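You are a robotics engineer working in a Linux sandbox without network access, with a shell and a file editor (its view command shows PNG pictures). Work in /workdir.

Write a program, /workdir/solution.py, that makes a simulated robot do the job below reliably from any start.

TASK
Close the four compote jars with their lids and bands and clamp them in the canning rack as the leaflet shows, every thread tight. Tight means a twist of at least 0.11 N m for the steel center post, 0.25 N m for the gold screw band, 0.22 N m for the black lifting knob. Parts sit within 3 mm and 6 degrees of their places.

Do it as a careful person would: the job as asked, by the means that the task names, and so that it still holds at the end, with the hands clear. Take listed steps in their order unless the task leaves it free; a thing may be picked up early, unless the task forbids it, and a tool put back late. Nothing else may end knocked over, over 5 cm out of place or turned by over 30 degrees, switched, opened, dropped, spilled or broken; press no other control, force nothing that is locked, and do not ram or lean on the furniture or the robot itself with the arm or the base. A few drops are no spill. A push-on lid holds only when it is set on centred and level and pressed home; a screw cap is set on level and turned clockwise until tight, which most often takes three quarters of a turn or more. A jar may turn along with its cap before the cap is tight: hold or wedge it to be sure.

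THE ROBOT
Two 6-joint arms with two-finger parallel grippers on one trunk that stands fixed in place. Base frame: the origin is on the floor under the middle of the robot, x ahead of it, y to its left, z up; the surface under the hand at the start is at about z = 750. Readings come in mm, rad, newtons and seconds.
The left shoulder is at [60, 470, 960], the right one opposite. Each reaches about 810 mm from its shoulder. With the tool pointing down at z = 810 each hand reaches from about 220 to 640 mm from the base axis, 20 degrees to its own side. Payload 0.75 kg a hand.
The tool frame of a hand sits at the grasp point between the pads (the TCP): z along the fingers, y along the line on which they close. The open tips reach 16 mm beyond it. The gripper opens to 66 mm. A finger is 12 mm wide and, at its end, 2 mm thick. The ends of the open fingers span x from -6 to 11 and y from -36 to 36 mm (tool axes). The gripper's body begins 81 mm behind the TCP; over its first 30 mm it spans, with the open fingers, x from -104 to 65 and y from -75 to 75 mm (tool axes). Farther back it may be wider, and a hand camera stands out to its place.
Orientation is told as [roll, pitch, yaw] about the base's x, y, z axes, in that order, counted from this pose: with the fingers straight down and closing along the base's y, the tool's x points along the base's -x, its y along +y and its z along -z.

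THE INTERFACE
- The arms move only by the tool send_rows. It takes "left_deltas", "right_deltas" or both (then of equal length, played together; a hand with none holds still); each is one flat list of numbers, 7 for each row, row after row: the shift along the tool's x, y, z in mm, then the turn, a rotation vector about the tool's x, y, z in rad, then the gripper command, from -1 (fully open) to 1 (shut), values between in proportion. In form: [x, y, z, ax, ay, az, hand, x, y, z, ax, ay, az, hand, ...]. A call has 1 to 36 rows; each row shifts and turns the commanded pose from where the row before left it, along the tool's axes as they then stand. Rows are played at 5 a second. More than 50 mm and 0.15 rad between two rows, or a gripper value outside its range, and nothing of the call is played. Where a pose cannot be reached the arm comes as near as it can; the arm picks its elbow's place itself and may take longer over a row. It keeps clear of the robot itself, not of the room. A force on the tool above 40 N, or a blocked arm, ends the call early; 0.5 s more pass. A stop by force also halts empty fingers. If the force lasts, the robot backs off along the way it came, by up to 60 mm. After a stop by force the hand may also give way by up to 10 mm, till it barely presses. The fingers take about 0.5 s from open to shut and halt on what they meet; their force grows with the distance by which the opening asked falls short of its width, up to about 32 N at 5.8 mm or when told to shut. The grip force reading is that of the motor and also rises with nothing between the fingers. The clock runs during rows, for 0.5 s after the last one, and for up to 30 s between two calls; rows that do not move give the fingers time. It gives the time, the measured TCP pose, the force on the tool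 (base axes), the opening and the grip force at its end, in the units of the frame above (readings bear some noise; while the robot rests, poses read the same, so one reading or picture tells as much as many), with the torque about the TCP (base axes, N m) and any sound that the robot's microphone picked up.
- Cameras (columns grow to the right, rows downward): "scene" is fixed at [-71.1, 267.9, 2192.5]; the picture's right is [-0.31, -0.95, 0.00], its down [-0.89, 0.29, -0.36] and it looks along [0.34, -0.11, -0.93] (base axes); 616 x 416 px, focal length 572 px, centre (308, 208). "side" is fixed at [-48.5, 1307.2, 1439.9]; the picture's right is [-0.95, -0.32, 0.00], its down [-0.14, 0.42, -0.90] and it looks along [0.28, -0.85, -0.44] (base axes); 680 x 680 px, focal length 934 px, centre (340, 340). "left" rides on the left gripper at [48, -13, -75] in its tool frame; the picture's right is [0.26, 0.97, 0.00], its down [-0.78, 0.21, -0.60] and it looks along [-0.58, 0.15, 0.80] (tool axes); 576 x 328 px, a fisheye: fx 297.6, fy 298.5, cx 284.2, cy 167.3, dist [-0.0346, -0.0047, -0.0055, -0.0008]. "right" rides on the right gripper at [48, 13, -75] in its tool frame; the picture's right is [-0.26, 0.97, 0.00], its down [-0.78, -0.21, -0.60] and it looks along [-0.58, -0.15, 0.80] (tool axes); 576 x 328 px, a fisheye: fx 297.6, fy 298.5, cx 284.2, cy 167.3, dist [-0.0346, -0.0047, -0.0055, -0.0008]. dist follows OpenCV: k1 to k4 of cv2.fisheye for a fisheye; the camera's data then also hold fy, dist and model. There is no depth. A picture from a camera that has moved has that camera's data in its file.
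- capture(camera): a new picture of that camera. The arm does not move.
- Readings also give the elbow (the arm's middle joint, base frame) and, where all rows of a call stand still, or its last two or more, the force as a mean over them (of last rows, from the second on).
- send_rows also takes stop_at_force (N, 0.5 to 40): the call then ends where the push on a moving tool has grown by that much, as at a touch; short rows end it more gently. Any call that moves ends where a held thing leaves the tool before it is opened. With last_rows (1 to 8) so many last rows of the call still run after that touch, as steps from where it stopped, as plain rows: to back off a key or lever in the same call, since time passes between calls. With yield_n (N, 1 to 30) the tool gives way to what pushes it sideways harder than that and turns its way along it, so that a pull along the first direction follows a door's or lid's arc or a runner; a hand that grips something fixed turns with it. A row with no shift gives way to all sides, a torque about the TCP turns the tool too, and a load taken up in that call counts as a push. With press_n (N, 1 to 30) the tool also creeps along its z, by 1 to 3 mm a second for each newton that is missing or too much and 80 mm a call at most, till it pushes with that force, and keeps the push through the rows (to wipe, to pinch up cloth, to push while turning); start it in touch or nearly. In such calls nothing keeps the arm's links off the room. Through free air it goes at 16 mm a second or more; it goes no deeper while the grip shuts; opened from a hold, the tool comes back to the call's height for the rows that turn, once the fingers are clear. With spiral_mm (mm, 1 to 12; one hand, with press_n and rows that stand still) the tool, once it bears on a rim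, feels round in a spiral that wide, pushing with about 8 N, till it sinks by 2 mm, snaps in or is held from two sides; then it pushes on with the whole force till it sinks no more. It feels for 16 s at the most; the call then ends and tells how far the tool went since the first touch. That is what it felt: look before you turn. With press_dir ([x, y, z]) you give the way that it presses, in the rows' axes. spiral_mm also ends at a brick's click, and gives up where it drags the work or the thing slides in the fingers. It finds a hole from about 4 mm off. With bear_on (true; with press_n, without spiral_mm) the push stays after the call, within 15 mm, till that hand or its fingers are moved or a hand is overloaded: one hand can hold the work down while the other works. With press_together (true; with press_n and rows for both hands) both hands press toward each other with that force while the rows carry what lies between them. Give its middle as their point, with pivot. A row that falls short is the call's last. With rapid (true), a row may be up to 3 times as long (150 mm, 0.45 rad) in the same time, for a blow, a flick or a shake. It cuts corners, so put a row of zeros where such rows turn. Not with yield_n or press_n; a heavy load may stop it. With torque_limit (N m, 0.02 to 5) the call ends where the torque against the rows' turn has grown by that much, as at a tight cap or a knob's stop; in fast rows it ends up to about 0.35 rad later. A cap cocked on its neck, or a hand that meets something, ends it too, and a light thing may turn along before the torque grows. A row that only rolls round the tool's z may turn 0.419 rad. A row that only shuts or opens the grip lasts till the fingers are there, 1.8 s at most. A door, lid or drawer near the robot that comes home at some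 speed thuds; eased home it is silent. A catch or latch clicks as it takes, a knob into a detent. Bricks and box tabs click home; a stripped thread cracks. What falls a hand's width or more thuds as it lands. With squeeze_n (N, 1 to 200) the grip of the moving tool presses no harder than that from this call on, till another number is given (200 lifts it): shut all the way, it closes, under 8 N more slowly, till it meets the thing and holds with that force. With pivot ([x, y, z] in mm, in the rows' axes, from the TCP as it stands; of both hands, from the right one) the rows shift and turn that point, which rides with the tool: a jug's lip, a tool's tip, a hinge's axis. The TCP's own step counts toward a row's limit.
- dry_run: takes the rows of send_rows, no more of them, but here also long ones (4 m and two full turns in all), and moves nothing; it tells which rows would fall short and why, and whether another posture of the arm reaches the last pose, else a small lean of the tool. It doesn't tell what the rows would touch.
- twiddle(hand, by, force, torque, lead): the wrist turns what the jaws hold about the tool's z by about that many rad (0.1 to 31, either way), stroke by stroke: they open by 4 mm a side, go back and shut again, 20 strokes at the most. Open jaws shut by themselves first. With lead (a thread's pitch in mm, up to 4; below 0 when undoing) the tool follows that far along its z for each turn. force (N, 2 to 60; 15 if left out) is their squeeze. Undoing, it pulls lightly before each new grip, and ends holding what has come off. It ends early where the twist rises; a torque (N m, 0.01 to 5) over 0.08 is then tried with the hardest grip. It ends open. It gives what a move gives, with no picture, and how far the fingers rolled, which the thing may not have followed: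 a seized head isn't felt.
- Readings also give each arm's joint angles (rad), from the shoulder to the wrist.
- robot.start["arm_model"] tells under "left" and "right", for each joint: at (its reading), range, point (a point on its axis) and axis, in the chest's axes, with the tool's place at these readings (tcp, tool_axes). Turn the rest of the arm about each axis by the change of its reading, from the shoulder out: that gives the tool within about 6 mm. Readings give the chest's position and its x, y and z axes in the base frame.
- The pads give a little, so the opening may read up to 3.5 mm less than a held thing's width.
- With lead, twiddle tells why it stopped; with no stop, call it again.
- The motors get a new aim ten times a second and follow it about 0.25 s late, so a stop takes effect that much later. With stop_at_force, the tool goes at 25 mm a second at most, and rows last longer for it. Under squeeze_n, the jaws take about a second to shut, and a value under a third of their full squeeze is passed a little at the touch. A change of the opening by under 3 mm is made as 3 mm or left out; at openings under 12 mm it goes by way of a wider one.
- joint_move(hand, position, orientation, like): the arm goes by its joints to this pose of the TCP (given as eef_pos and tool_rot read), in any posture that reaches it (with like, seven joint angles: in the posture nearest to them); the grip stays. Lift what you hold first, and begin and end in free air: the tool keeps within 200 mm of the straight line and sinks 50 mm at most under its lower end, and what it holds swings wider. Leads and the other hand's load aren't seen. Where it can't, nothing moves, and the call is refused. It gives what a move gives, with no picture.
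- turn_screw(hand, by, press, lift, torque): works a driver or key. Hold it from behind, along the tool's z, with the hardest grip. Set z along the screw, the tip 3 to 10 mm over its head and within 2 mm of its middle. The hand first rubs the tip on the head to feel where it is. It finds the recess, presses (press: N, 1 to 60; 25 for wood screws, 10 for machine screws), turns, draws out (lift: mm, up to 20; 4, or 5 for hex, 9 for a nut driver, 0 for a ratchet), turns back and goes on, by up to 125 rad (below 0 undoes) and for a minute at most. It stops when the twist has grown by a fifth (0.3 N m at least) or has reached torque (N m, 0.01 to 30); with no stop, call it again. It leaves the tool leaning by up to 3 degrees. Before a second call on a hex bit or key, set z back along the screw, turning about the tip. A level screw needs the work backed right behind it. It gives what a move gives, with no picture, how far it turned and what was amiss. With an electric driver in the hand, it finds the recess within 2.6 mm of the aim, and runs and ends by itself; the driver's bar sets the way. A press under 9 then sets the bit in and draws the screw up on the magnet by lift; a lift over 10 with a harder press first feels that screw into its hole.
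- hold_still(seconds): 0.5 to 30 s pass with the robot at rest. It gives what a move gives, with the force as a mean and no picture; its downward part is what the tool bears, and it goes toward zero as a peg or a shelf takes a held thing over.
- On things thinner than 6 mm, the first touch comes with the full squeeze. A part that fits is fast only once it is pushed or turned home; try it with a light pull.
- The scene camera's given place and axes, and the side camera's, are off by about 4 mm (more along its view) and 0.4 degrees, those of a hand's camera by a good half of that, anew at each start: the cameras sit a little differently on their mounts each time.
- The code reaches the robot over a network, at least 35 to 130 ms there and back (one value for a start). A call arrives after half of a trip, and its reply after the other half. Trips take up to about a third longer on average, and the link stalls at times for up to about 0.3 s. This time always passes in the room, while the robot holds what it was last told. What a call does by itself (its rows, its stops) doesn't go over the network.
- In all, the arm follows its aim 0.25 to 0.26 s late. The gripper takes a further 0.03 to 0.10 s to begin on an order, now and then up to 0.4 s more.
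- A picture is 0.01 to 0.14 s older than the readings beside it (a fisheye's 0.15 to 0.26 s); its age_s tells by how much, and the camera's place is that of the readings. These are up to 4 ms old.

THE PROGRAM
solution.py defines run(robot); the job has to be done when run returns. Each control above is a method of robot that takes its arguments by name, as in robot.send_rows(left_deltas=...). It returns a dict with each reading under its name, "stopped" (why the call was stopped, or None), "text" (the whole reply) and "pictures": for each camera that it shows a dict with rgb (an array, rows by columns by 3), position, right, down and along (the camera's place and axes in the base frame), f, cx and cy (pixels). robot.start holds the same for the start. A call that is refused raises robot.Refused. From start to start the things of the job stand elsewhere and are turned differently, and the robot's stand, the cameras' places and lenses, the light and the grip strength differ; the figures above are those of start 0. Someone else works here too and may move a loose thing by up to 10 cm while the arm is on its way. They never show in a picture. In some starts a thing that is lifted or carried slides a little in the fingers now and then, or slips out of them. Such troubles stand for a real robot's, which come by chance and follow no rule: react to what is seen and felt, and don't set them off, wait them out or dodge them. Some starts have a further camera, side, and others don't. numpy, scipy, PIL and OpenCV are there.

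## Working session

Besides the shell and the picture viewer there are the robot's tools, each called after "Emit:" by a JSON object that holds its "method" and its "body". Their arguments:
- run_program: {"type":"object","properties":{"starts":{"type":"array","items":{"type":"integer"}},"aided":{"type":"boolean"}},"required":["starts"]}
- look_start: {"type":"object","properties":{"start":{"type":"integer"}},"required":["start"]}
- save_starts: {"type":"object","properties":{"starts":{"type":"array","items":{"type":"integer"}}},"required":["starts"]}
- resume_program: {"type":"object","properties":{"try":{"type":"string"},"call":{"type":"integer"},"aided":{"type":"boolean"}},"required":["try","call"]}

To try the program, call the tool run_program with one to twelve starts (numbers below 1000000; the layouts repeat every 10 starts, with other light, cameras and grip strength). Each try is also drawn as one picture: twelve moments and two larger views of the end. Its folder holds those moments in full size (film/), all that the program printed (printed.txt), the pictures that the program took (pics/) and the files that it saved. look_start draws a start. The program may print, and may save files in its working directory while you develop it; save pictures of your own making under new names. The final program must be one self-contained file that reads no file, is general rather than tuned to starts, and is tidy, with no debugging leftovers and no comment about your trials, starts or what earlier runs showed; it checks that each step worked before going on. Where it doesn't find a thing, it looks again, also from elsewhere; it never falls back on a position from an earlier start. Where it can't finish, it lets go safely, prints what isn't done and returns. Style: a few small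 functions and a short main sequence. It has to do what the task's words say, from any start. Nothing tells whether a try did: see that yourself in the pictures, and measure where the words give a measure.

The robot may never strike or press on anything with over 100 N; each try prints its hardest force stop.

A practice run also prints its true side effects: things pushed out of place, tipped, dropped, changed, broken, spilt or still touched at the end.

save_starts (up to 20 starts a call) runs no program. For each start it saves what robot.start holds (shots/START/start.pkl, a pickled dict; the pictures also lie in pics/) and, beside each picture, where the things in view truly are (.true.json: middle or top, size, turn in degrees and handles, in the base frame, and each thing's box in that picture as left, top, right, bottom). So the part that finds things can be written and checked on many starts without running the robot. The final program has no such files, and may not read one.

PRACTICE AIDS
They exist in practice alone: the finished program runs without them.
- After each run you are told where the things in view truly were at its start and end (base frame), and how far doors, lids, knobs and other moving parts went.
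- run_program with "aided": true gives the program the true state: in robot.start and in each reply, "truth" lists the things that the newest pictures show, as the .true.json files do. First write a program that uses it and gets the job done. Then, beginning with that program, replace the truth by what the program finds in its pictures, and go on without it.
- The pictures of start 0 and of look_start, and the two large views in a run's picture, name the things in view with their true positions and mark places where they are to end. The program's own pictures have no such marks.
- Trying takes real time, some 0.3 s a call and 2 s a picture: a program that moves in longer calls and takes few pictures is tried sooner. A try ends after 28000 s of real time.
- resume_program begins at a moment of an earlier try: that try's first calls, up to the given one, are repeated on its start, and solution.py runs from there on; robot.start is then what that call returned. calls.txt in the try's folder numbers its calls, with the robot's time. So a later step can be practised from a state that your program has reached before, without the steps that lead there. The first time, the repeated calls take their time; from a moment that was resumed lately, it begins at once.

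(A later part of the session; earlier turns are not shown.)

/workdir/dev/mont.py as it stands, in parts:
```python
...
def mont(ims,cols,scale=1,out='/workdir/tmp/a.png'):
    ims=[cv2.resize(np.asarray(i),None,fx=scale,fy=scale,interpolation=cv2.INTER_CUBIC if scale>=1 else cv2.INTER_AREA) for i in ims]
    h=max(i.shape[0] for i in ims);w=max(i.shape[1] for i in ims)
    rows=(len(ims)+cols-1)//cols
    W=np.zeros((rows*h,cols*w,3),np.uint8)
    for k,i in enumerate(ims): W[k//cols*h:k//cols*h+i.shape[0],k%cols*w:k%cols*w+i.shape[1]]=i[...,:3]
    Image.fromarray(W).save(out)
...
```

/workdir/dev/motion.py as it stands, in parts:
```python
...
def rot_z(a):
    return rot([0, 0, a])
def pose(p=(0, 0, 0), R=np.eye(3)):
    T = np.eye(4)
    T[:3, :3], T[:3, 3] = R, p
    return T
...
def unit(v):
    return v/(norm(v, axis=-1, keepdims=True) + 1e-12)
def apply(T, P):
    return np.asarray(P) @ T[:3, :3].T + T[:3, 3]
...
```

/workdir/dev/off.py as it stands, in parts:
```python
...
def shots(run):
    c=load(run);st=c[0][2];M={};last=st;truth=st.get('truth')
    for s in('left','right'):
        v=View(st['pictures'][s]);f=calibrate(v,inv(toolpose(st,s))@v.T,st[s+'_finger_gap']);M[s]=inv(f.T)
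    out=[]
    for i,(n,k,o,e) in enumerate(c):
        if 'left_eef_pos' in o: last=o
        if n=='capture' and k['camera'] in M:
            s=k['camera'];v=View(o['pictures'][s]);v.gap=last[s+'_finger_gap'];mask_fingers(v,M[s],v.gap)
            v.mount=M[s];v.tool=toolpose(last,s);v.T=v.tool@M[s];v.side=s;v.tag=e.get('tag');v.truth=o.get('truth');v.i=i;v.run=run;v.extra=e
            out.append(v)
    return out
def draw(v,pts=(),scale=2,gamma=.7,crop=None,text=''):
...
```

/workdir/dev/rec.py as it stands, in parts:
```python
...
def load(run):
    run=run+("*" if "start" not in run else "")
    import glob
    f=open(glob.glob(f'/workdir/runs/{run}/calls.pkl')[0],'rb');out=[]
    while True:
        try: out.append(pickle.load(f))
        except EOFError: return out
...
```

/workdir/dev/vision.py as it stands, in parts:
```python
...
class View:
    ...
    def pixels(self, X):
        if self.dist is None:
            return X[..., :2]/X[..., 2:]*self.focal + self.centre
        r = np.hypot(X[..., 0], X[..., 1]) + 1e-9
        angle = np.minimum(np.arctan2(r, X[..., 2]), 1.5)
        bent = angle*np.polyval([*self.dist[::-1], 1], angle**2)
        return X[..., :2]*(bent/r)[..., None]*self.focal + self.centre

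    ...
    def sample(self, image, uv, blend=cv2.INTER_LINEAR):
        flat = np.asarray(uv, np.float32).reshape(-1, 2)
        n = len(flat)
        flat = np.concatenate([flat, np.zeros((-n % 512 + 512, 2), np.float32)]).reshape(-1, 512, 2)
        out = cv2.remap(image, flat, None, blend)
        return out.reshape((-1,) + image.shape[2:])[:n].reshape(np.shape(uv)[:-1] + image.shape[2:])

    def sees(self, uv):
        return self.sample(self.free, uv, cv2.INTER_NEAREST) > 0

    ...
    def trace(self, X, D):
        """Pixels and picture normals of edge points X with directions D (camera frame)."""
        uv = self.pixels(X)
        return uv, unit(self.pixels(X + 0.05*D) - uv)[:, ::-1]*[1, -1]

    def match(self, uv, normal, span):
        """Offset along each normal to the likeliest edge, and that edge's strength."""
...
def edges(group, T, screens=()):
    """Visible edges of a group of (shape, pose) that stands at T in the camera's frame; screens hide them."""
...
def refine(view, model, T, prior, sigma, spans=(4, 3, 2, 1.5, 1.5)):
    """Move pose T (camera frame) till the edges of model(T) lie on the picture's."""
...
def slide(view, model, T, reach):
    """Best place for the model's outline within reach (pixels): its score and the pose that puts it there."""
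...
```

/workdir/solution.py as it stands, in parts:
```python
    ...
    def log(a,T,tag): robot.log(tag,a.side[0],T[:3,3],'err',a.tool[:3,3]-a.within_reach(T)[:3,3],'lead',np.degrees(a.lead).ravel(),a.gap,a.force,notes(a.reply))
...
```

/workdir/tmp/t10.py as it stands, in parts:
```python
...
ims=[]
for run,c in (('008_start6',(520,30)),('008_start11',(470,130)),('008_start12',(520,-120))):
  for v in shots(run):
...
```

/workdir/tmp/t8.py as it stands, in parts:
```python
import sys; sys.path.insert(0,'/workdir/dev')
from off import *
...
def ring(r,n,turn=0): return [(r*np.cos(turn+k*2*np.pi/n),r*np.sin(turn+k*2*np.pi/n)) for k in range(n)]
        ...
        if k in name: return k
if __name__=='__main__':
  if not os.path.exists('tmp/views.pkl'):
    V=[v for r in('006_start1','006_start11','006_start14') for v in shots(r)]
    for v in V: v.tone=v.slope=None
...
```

View /workdir/tmp/a.png

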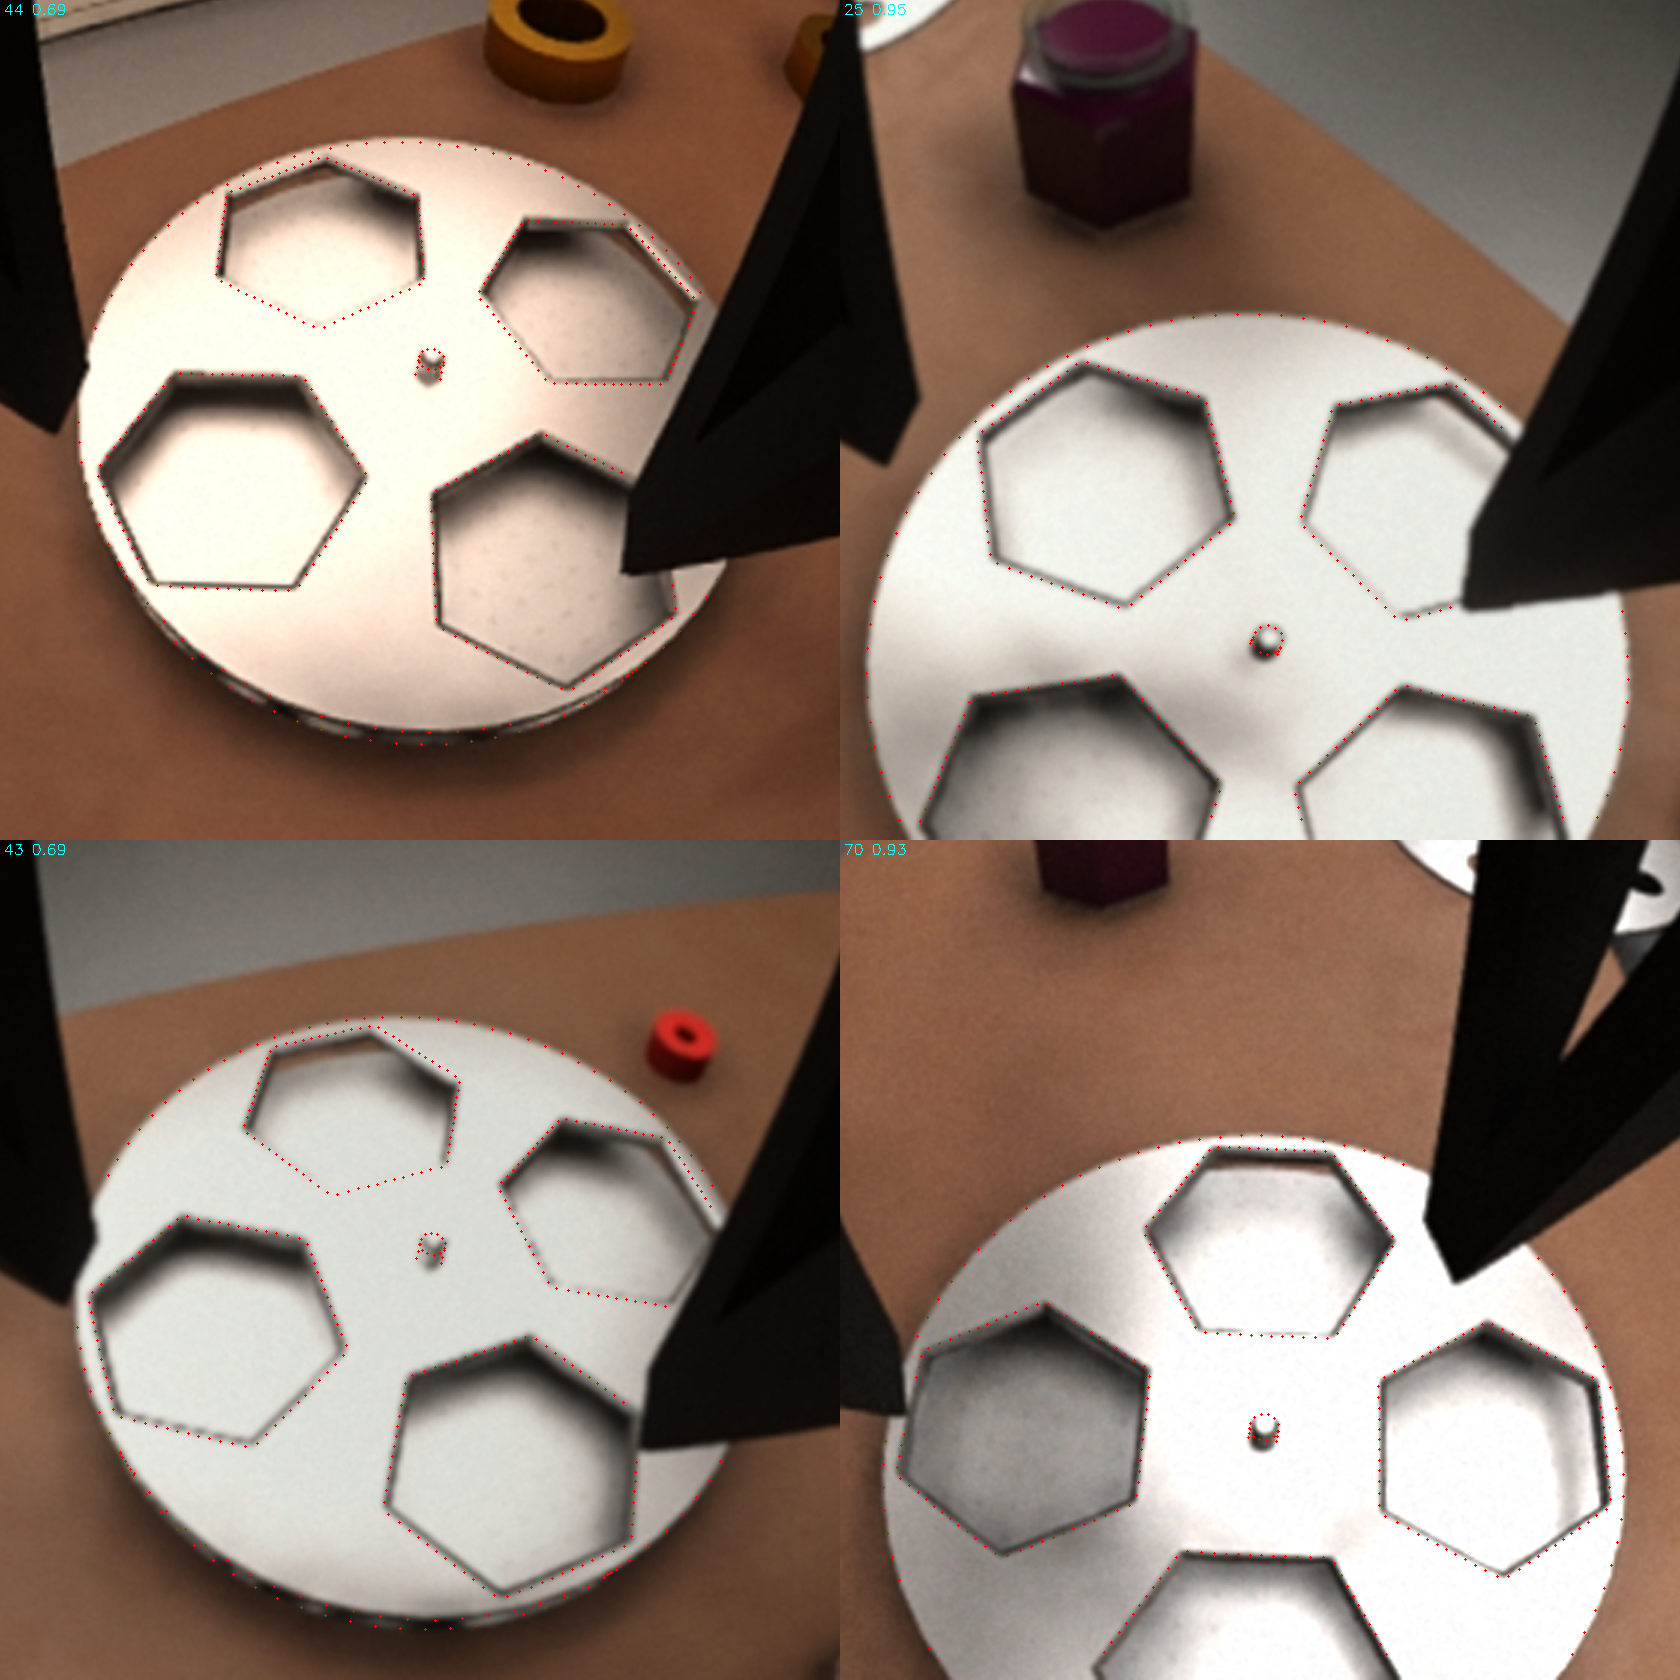

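```bash
cd /workdir
cat > tmp/t13.py <<'E'
import sys; sys.path.insert(0,'/workdir/dev'); sys.path.insert(0,'/workdir/tmp')
from t8 import *
make=lambda g:[Solid([(0,0),(g[6],0),(g[6],g[7]),(0,g[7])]),Solid([(0,g[0]-g[3]),(85,g[0]-g[3]),(85,g[0]),(0,g[0])]),Solid([(0,g[0]),(g[5],g[0]),(g[5],g[0]+g[4]),(0,g[0]+g[4])])]+[Solid([(g[1]+1,g[0]),(g[1],g[0]),(g[1],g[0]-2)],6,a,k*np.pi/2) for k,a in enumerate(ring(g[2],4))]
g=np.array([15,27.25,53.2,3,9.,2.7,85,3])
items=[]
for run,c in (('008_start6',(520,30)),('008_start11',(470,130)),('008_start12',(520,-120)),('006_start1',(470,130)),('006_start14',(520,-20)),('007',(520,180))):
  for v in shots(run):
    W=pose([*c,762]);T0=inv(v.T)@W
    model=lambda T:edges([(make(g),np.eye(4))],T)
    P,D=model(T0);uv=v.pixels(apply(T0,P))
    if v.sees(uv).mean()<.5 or np.linalg.norm(T0[:3,3])>260: continue
    s,T=max((slide(v,model,T0@pose(R=rot_z(a)),40) for a in(-.07,0,.07)),key=lambda s:s[0])
    f=refine(v,model,T,T,[6,6,6,.05,.05,.1],(8,6,5,4,4,3,3,2,2,1.5,1.5));items.append([v,f.T,T,f.share])
    v._maps=None
print([round(m[3],2) for m in items])
obl=sorted(items,key=lambda m:abs(unit(inv(m[1])[:3,3])[2]))[:14]
for it in range(3):
    for j in range(len(g)):
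        c=[];ds=np.array([-1,-.5,0,.5,1])*(2 if it<1 else .7)*(.4 if j in(1,2,5) else 1)
        for d in ds:
            gg=g.copy();gg[j]+=d;tot=0
            for m in (items[:28:2] if j in(1,2) else obl):
                v=m[0];model=lambda T:edges([(make(gg),np.eye(4))],T)
                T=m[1]@pose([0,0,-d if j==0 else 0])
                f=refine(v,model,T,T,[6,6,6,.04,.04,.1],(2.5,1.5))
                P,D=model(f.T);uv,n=v.trace(apply(f.T,P),D@f.T[:3,:3].T);k=v.sees(uv)
                if j in(4,5): k&=norm(P[:,:2],axis=1)<6
                if k.sum()>3: miss,w=v.match(uv[k],n[k],3);tot+=np.mean(w/(1+(miss/.6)**2))
            c.append(tot)
        c=np.array(c);w=np.exp((c-c.max())/(.005*c.max()));d=(w*ds).sum()/w.sum();g[j]+=d
        if j==0:
            for m in items: m[1]=m[1]@pose([0,0,-d])
    for m in items: f=refine(m[0],lambda T:edges([(make(g),np.eye(4))],T),m[1],m[1],[6,6,6,.05,.05,.1],(4,3,2,1.5));m[1]=f.T;m[3]=f.share
    print(g)
print([round(m[3],2) for m in items])
ims=[]
for v,T,_,sh in obl[::4]:
    P,D=edges([(make(g),np.eye(4))],T);uv=v.pixels(apply(T,P))
    ims.append(draw(v,[(uv[v.sees(uv)],(255,0,0))],4,1.,(uv.mean(0),90),f'{v.i} {sh:.2f}'))
mont(ims,2,.9)
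E
time python3 tmp/t13.py | sed 's/np.float64//g'
```

```text
[(0.94), (0.85), (0.68), (0.96), (0.94), (0.88), (0.66), (0.95), (0.78), (0.93), (0.6), (0.62), (0.91), (0.69), (0.75), (0.93), (0.64), (0.59), (0.94), (0.87), (0.91), (0.77), (0.72), (0.8), (0.66), (0.44), (0.49), (0.4), (0.5), (0.57)]
[15.91 27.25 53.18  1.12  8.99  3.1  84.97  1.51]
[16.12 27.34 53.14  0.57  8.64  2.88 85.37  1.24]
[16.01 27.34 53.15  0.34  8.64  2.88 85.35  1.09]
[(0.94), (0.86), (0.75), (0.97), (0.94), (0.87), (0.75), (0.98), (0.86), (0.93), (0.59), (0.66), (0.97), (0.72), (0.84), (0.92), (0.68), (0.64), (0.93), (0.88), (0.9), (0.76), (0.79), (0.82), (0.67), (0.46), (0.51), (0.44), (0.52), (0.56)]
real	0m24.821s
user	0m24.519s
sys	0m0.458s
```

View /workdir/tmp/a.png

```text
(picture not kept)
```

```bash
cd /workdir; cat dev/parts.py | head -40; grep -n "def \|^class " dev/motion.py dev/vision.py
```

```text
from vision import *

def finger_edges(gap):
    ends = [((-1.43, 0, 16.2), (-19.04, 4.63, -35), 22), ((0.5, 0.04, 16.2), (6.2, 0.04, 16.2), 6),
            ((8.34, 1.69, 16.2), (14.07, 11.27, -10), 16)]
    P = np.concatenate([np.linspace(a, b, n + 1)[1:] for a, b, n in ends]) + [0, gap/2, 0]
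    D = np.concatenate([np.tile(unit(np.subtract(b, a)), (n, 1)) for a, b, n in ends])
    return np.r_[P, P*[1, -1, 1]], np.r_[D, D*[1, -1, 1]]

FINGER = np.array([(-1.5, 0, 16.2), (8.4, 0, 16.2), (8.4, 1.8, 16.2), (17, 16, -21), (24, 26, -36), (24, 26, -60),
                   (-27.6, 30, -60), (-27.6, 6.9, -60)])

def mask_fingers(view, mount, gap):
    for side in (1, -1):
        P = (FINGER + [0, gap/2, 0])*[1, side, 1]
        outline = view.pixels(apply(inv(mount), np.linspace(P, np.roll(P, -1, 0), 9, axis=1).reshape(-1, 3)))
        cv2.fillPoly(view.free, [np.round(outline).astype(np.int32)], 0)
    view.free = cv2.erode(view.free, np.ones((7, 7), np.uint8))

def calibrate(view, given, gap):
    model = lambda T: finger_edges(gap)
    T = max((slide(view, model, pose([0, 0, dz]) @ inv(given), 16) for dz in range(-4, 5, 2)), key=lambda s: s[0])[1]
    return refine(view, model, T, inv(given), [2.2]*3 + [0.004]*3, (6, 4, 3, 2, 1.5))
dev/motion.py:10:def rot(v):
dev/motion.py:12:def rotvec(R):
dev/motion.py:14:def rot_y(a):
dev/motion.py:16:def rot_z(a):
dev/motion.py:18:def pose(p=(0, 0, 0), R=np.eye(3)):
dev/motion.py:23:def wrap(a, period=2*np.pi):
dev/motion.py:26:def unit(v):
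dev/motion.py:28:def apply(T, P):
dev/motion.py:30:def nudge(d):
dev/motion.py:32:def offset(T):
dev/motion.py:34:def lift(T, height):
dev/motion.py:36:def swing(a, b):
dev/motion.py:41:class Arm:
dev/motion.py:44:    def __init__(self, robot, side):
dev/motion.py:53:    def forearm(self, q):
dev/motion.py:58:    def forward(self, q):
dev/motion.py:63:    def jacobian(self, q):
dev/motion.py:67:    def with_wrist(self, q, R):
dev/motion.py:71:    def inverse(self, T):
dev/motion.py:78:    def allows(self, T):
dev/motion.py:82:    def within_reach(self, T):
dev/motion.py:89:    def upright(self, p, spin=0.0):
dev/motion.py:94:    def note(self, reply):
dev/motion.py:105:    def tool(self):
dev/motion.py:108:    def play(self, aims, rest=1, **options):
dev/motion.py:130:    def follow(self, path, free=True, **options):
dev/motion.py:146:    def line(self, A, B, step=30):
dev/motion.py:148:        def split(T):
dev/motion.py:160:    def go(self, *stops, step=30):
dev/motion.py:164:    def step(self, T, depth, **options):
dev/motion.py:173:    def settle(self, T, depth=12.0, within=0.4):
dev/motion.py:185:    def set_grip(self, command, **options):
dev/vision.py:4:class View:
dev/vision.py:5:    def __init__(self, picture):
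dev/vision.py:22:    def pixels(self, X):
dev/vision.py:30:    def rays(self, uv):
dev/vision.py:39:    def sample(self, image, uv, blend=cv2.INTER_LINEAR):
dev/vision.py:46:    def sees(self, uv):
dev/vision.py:49:    def edge_maps(self):
dev/vision.py:59:    def trace(self, X, D):
dev/vision.py:64:    def match(self, uv, normal, span):
dev/vision.py:81:def solid_edges(solid, eye):
dev/vision.py:113:def hidden(shape, P, eye, margin=-0.5):
dev/vision.py:133:def edges(group, T, screens=()):
dev/vision.py:150:def refine(view, model, T, prior, sigma, spans=(4, 3, 2, 1.5, 1.5)):
dev/vision.py:174:def slide(view, model, T, reach):
```

```bash
cd /workdir; cat > tmp/scn.py <<'E'
import sys; sys.path.insert(0,'/workdir/dev')
from off import *
import pickle,json,glob
def kind(name):
    for k in('lid','band','plate','collar','post','knob','apple','blueberry'):
        if k in name: return k
def scenes(n=20,runs=('006_start1','006_start11','006_start14','008_start6','008_start11','008_start12')):
    out=[]
    for r in runs:
        c=load(r);o=[o for n_,k,o,e in c if n_=='capture' and k['camera']=='scene'][0]
        out.append((r,View(o['pictures']['scene']),o['truth']))
    for s in range(n):
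        st=pickle.load(open(f'/workdir/shots/{s}/start.pkl','rb'));t=json.load(open(glob.glob(f'/workdir/shots/{s}/pics/*scene.true.json')[0]))
        out.append((str(s),View(st['pictures']['scene']),t if isinstance(t,list) else t['things']))
    return out
if __name__=='__main__':
    S=scenes();ims=[]
    X,Y=np.meshgrid(np.arange(800,200,-2),np.arange(660,-600,-2),indexing='ij')
    for n,v,t in S[:6]+S[6::2][:9]:
        im=v.sample(v.rgb,v.pixels(apply(inv(v.T),np.dstack([X,Y,0*X+775.]))));cv2.putText(im,n,(3,14),0,.5,(0,255,255),1);ims.append(im)
    mont(ims,3,.95)
    from collections import defaultdict
    st=defaultdict(list)
    for n,v,tr in S:
        L=np.log(v.rgb+12.);F=np.dstack([L[...,0]-L[...,1],L[...,1]-L[...,2],L.mean(2)]).astype(np.float32)
        at=lambda P:v.sample(F,v.pixels(apply(inv(v.T),P)))
        B=at(np.dstack([X,Y,0*X+762.]))[100:230,150:450].reshape(-1,3);b=np.median(B[B[:,0]>np.percentile(B[:,0],40)],0);st['board'].append(b)
        for t in tr:
            k=kind(t['name']);r,z={'lid':(8,5),'band':(22,10),'plate':(35,-4),'collar':(6,6),'post':(3,20),'knob':(5,12),'apple':(20,14),'blueberry':(20,14)}[k]
            a=np.arange(12)*np.pi/6;st[k].append(np.median(at(np.array(t['centre'])+np.c_[r*np.cos(a),r*np.sin(a),0*a+z]),0)-b)
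    for k,v in st.items(): print(k,np.percentile(v,[3,15,50,85,97],axis=0).T.round(2).tolist())
E
python3 tmp/scn.py
```

```text
board [[0.14, 0.17, 0.2, 0.22, 0.24], [0.07, 0.11, 0.14, 0.17, 0.19], [4.68, 4.78, 4.89, 5.0, 5.04]]
apple [[-0.23, -0.16, -0.05, -0.01, 0.01], [-0.13, -0.09, 0.12, 0.41, 0.5], [-0.34, -0.15, 0.06, 0.42, 0.54]]
lid [[-0.34, -0.32, -0.3, -0.27, -0.18], [-0.13, -0.11, -0.09, -0.08, -0.07], [-0.57, 0.31, 0.45, 0.55, 0.59]]
blueberry [[-0.18, -0.17, -0.04, 0.16, 0.33], [-0.39, -0.29, -0.17, -0.13, -0.09], [-0.72, -0.54, -0.21, 0.13, 0.47]]
plate [[-0.21, -0.2, -0.19, -0.19, -0.18], [-0.17, -0.16, -0.14, -0.13, -0.13], [-0.43, 0.47, 0.59, 0.66, 0.7]]
collar [[-0.01, 0.25, 0.47, 0.65, 0.76], [-0.1, -0.06, -0.03, -0.01, 0.0], [-0.47, -0.33, -0.13, -0.03, 0.01]]
post [[-0.18, -0.18, -0.17, -0.04, -0.02], [-0.17, -0.14, -0.12, -0.05, -0.02], [-0.5, -0.06, 0.15, 0.43, 0.62]]
band [[-0.18, -0.13, -0.0, 0.03, 0.05], [-0.11, 0.02, 0.37, 0.48, 0.56], [-0.82, -0.55, -0.16, 0.26, 0.53]]
knob [[-0.2, -0.19, -0.17, -0.13, -0.07], [-0.16, -0.15, -0.14, -0.11, -0.08], [-0.72, -0.55, -0.37, -0.28, -0.15]]
```

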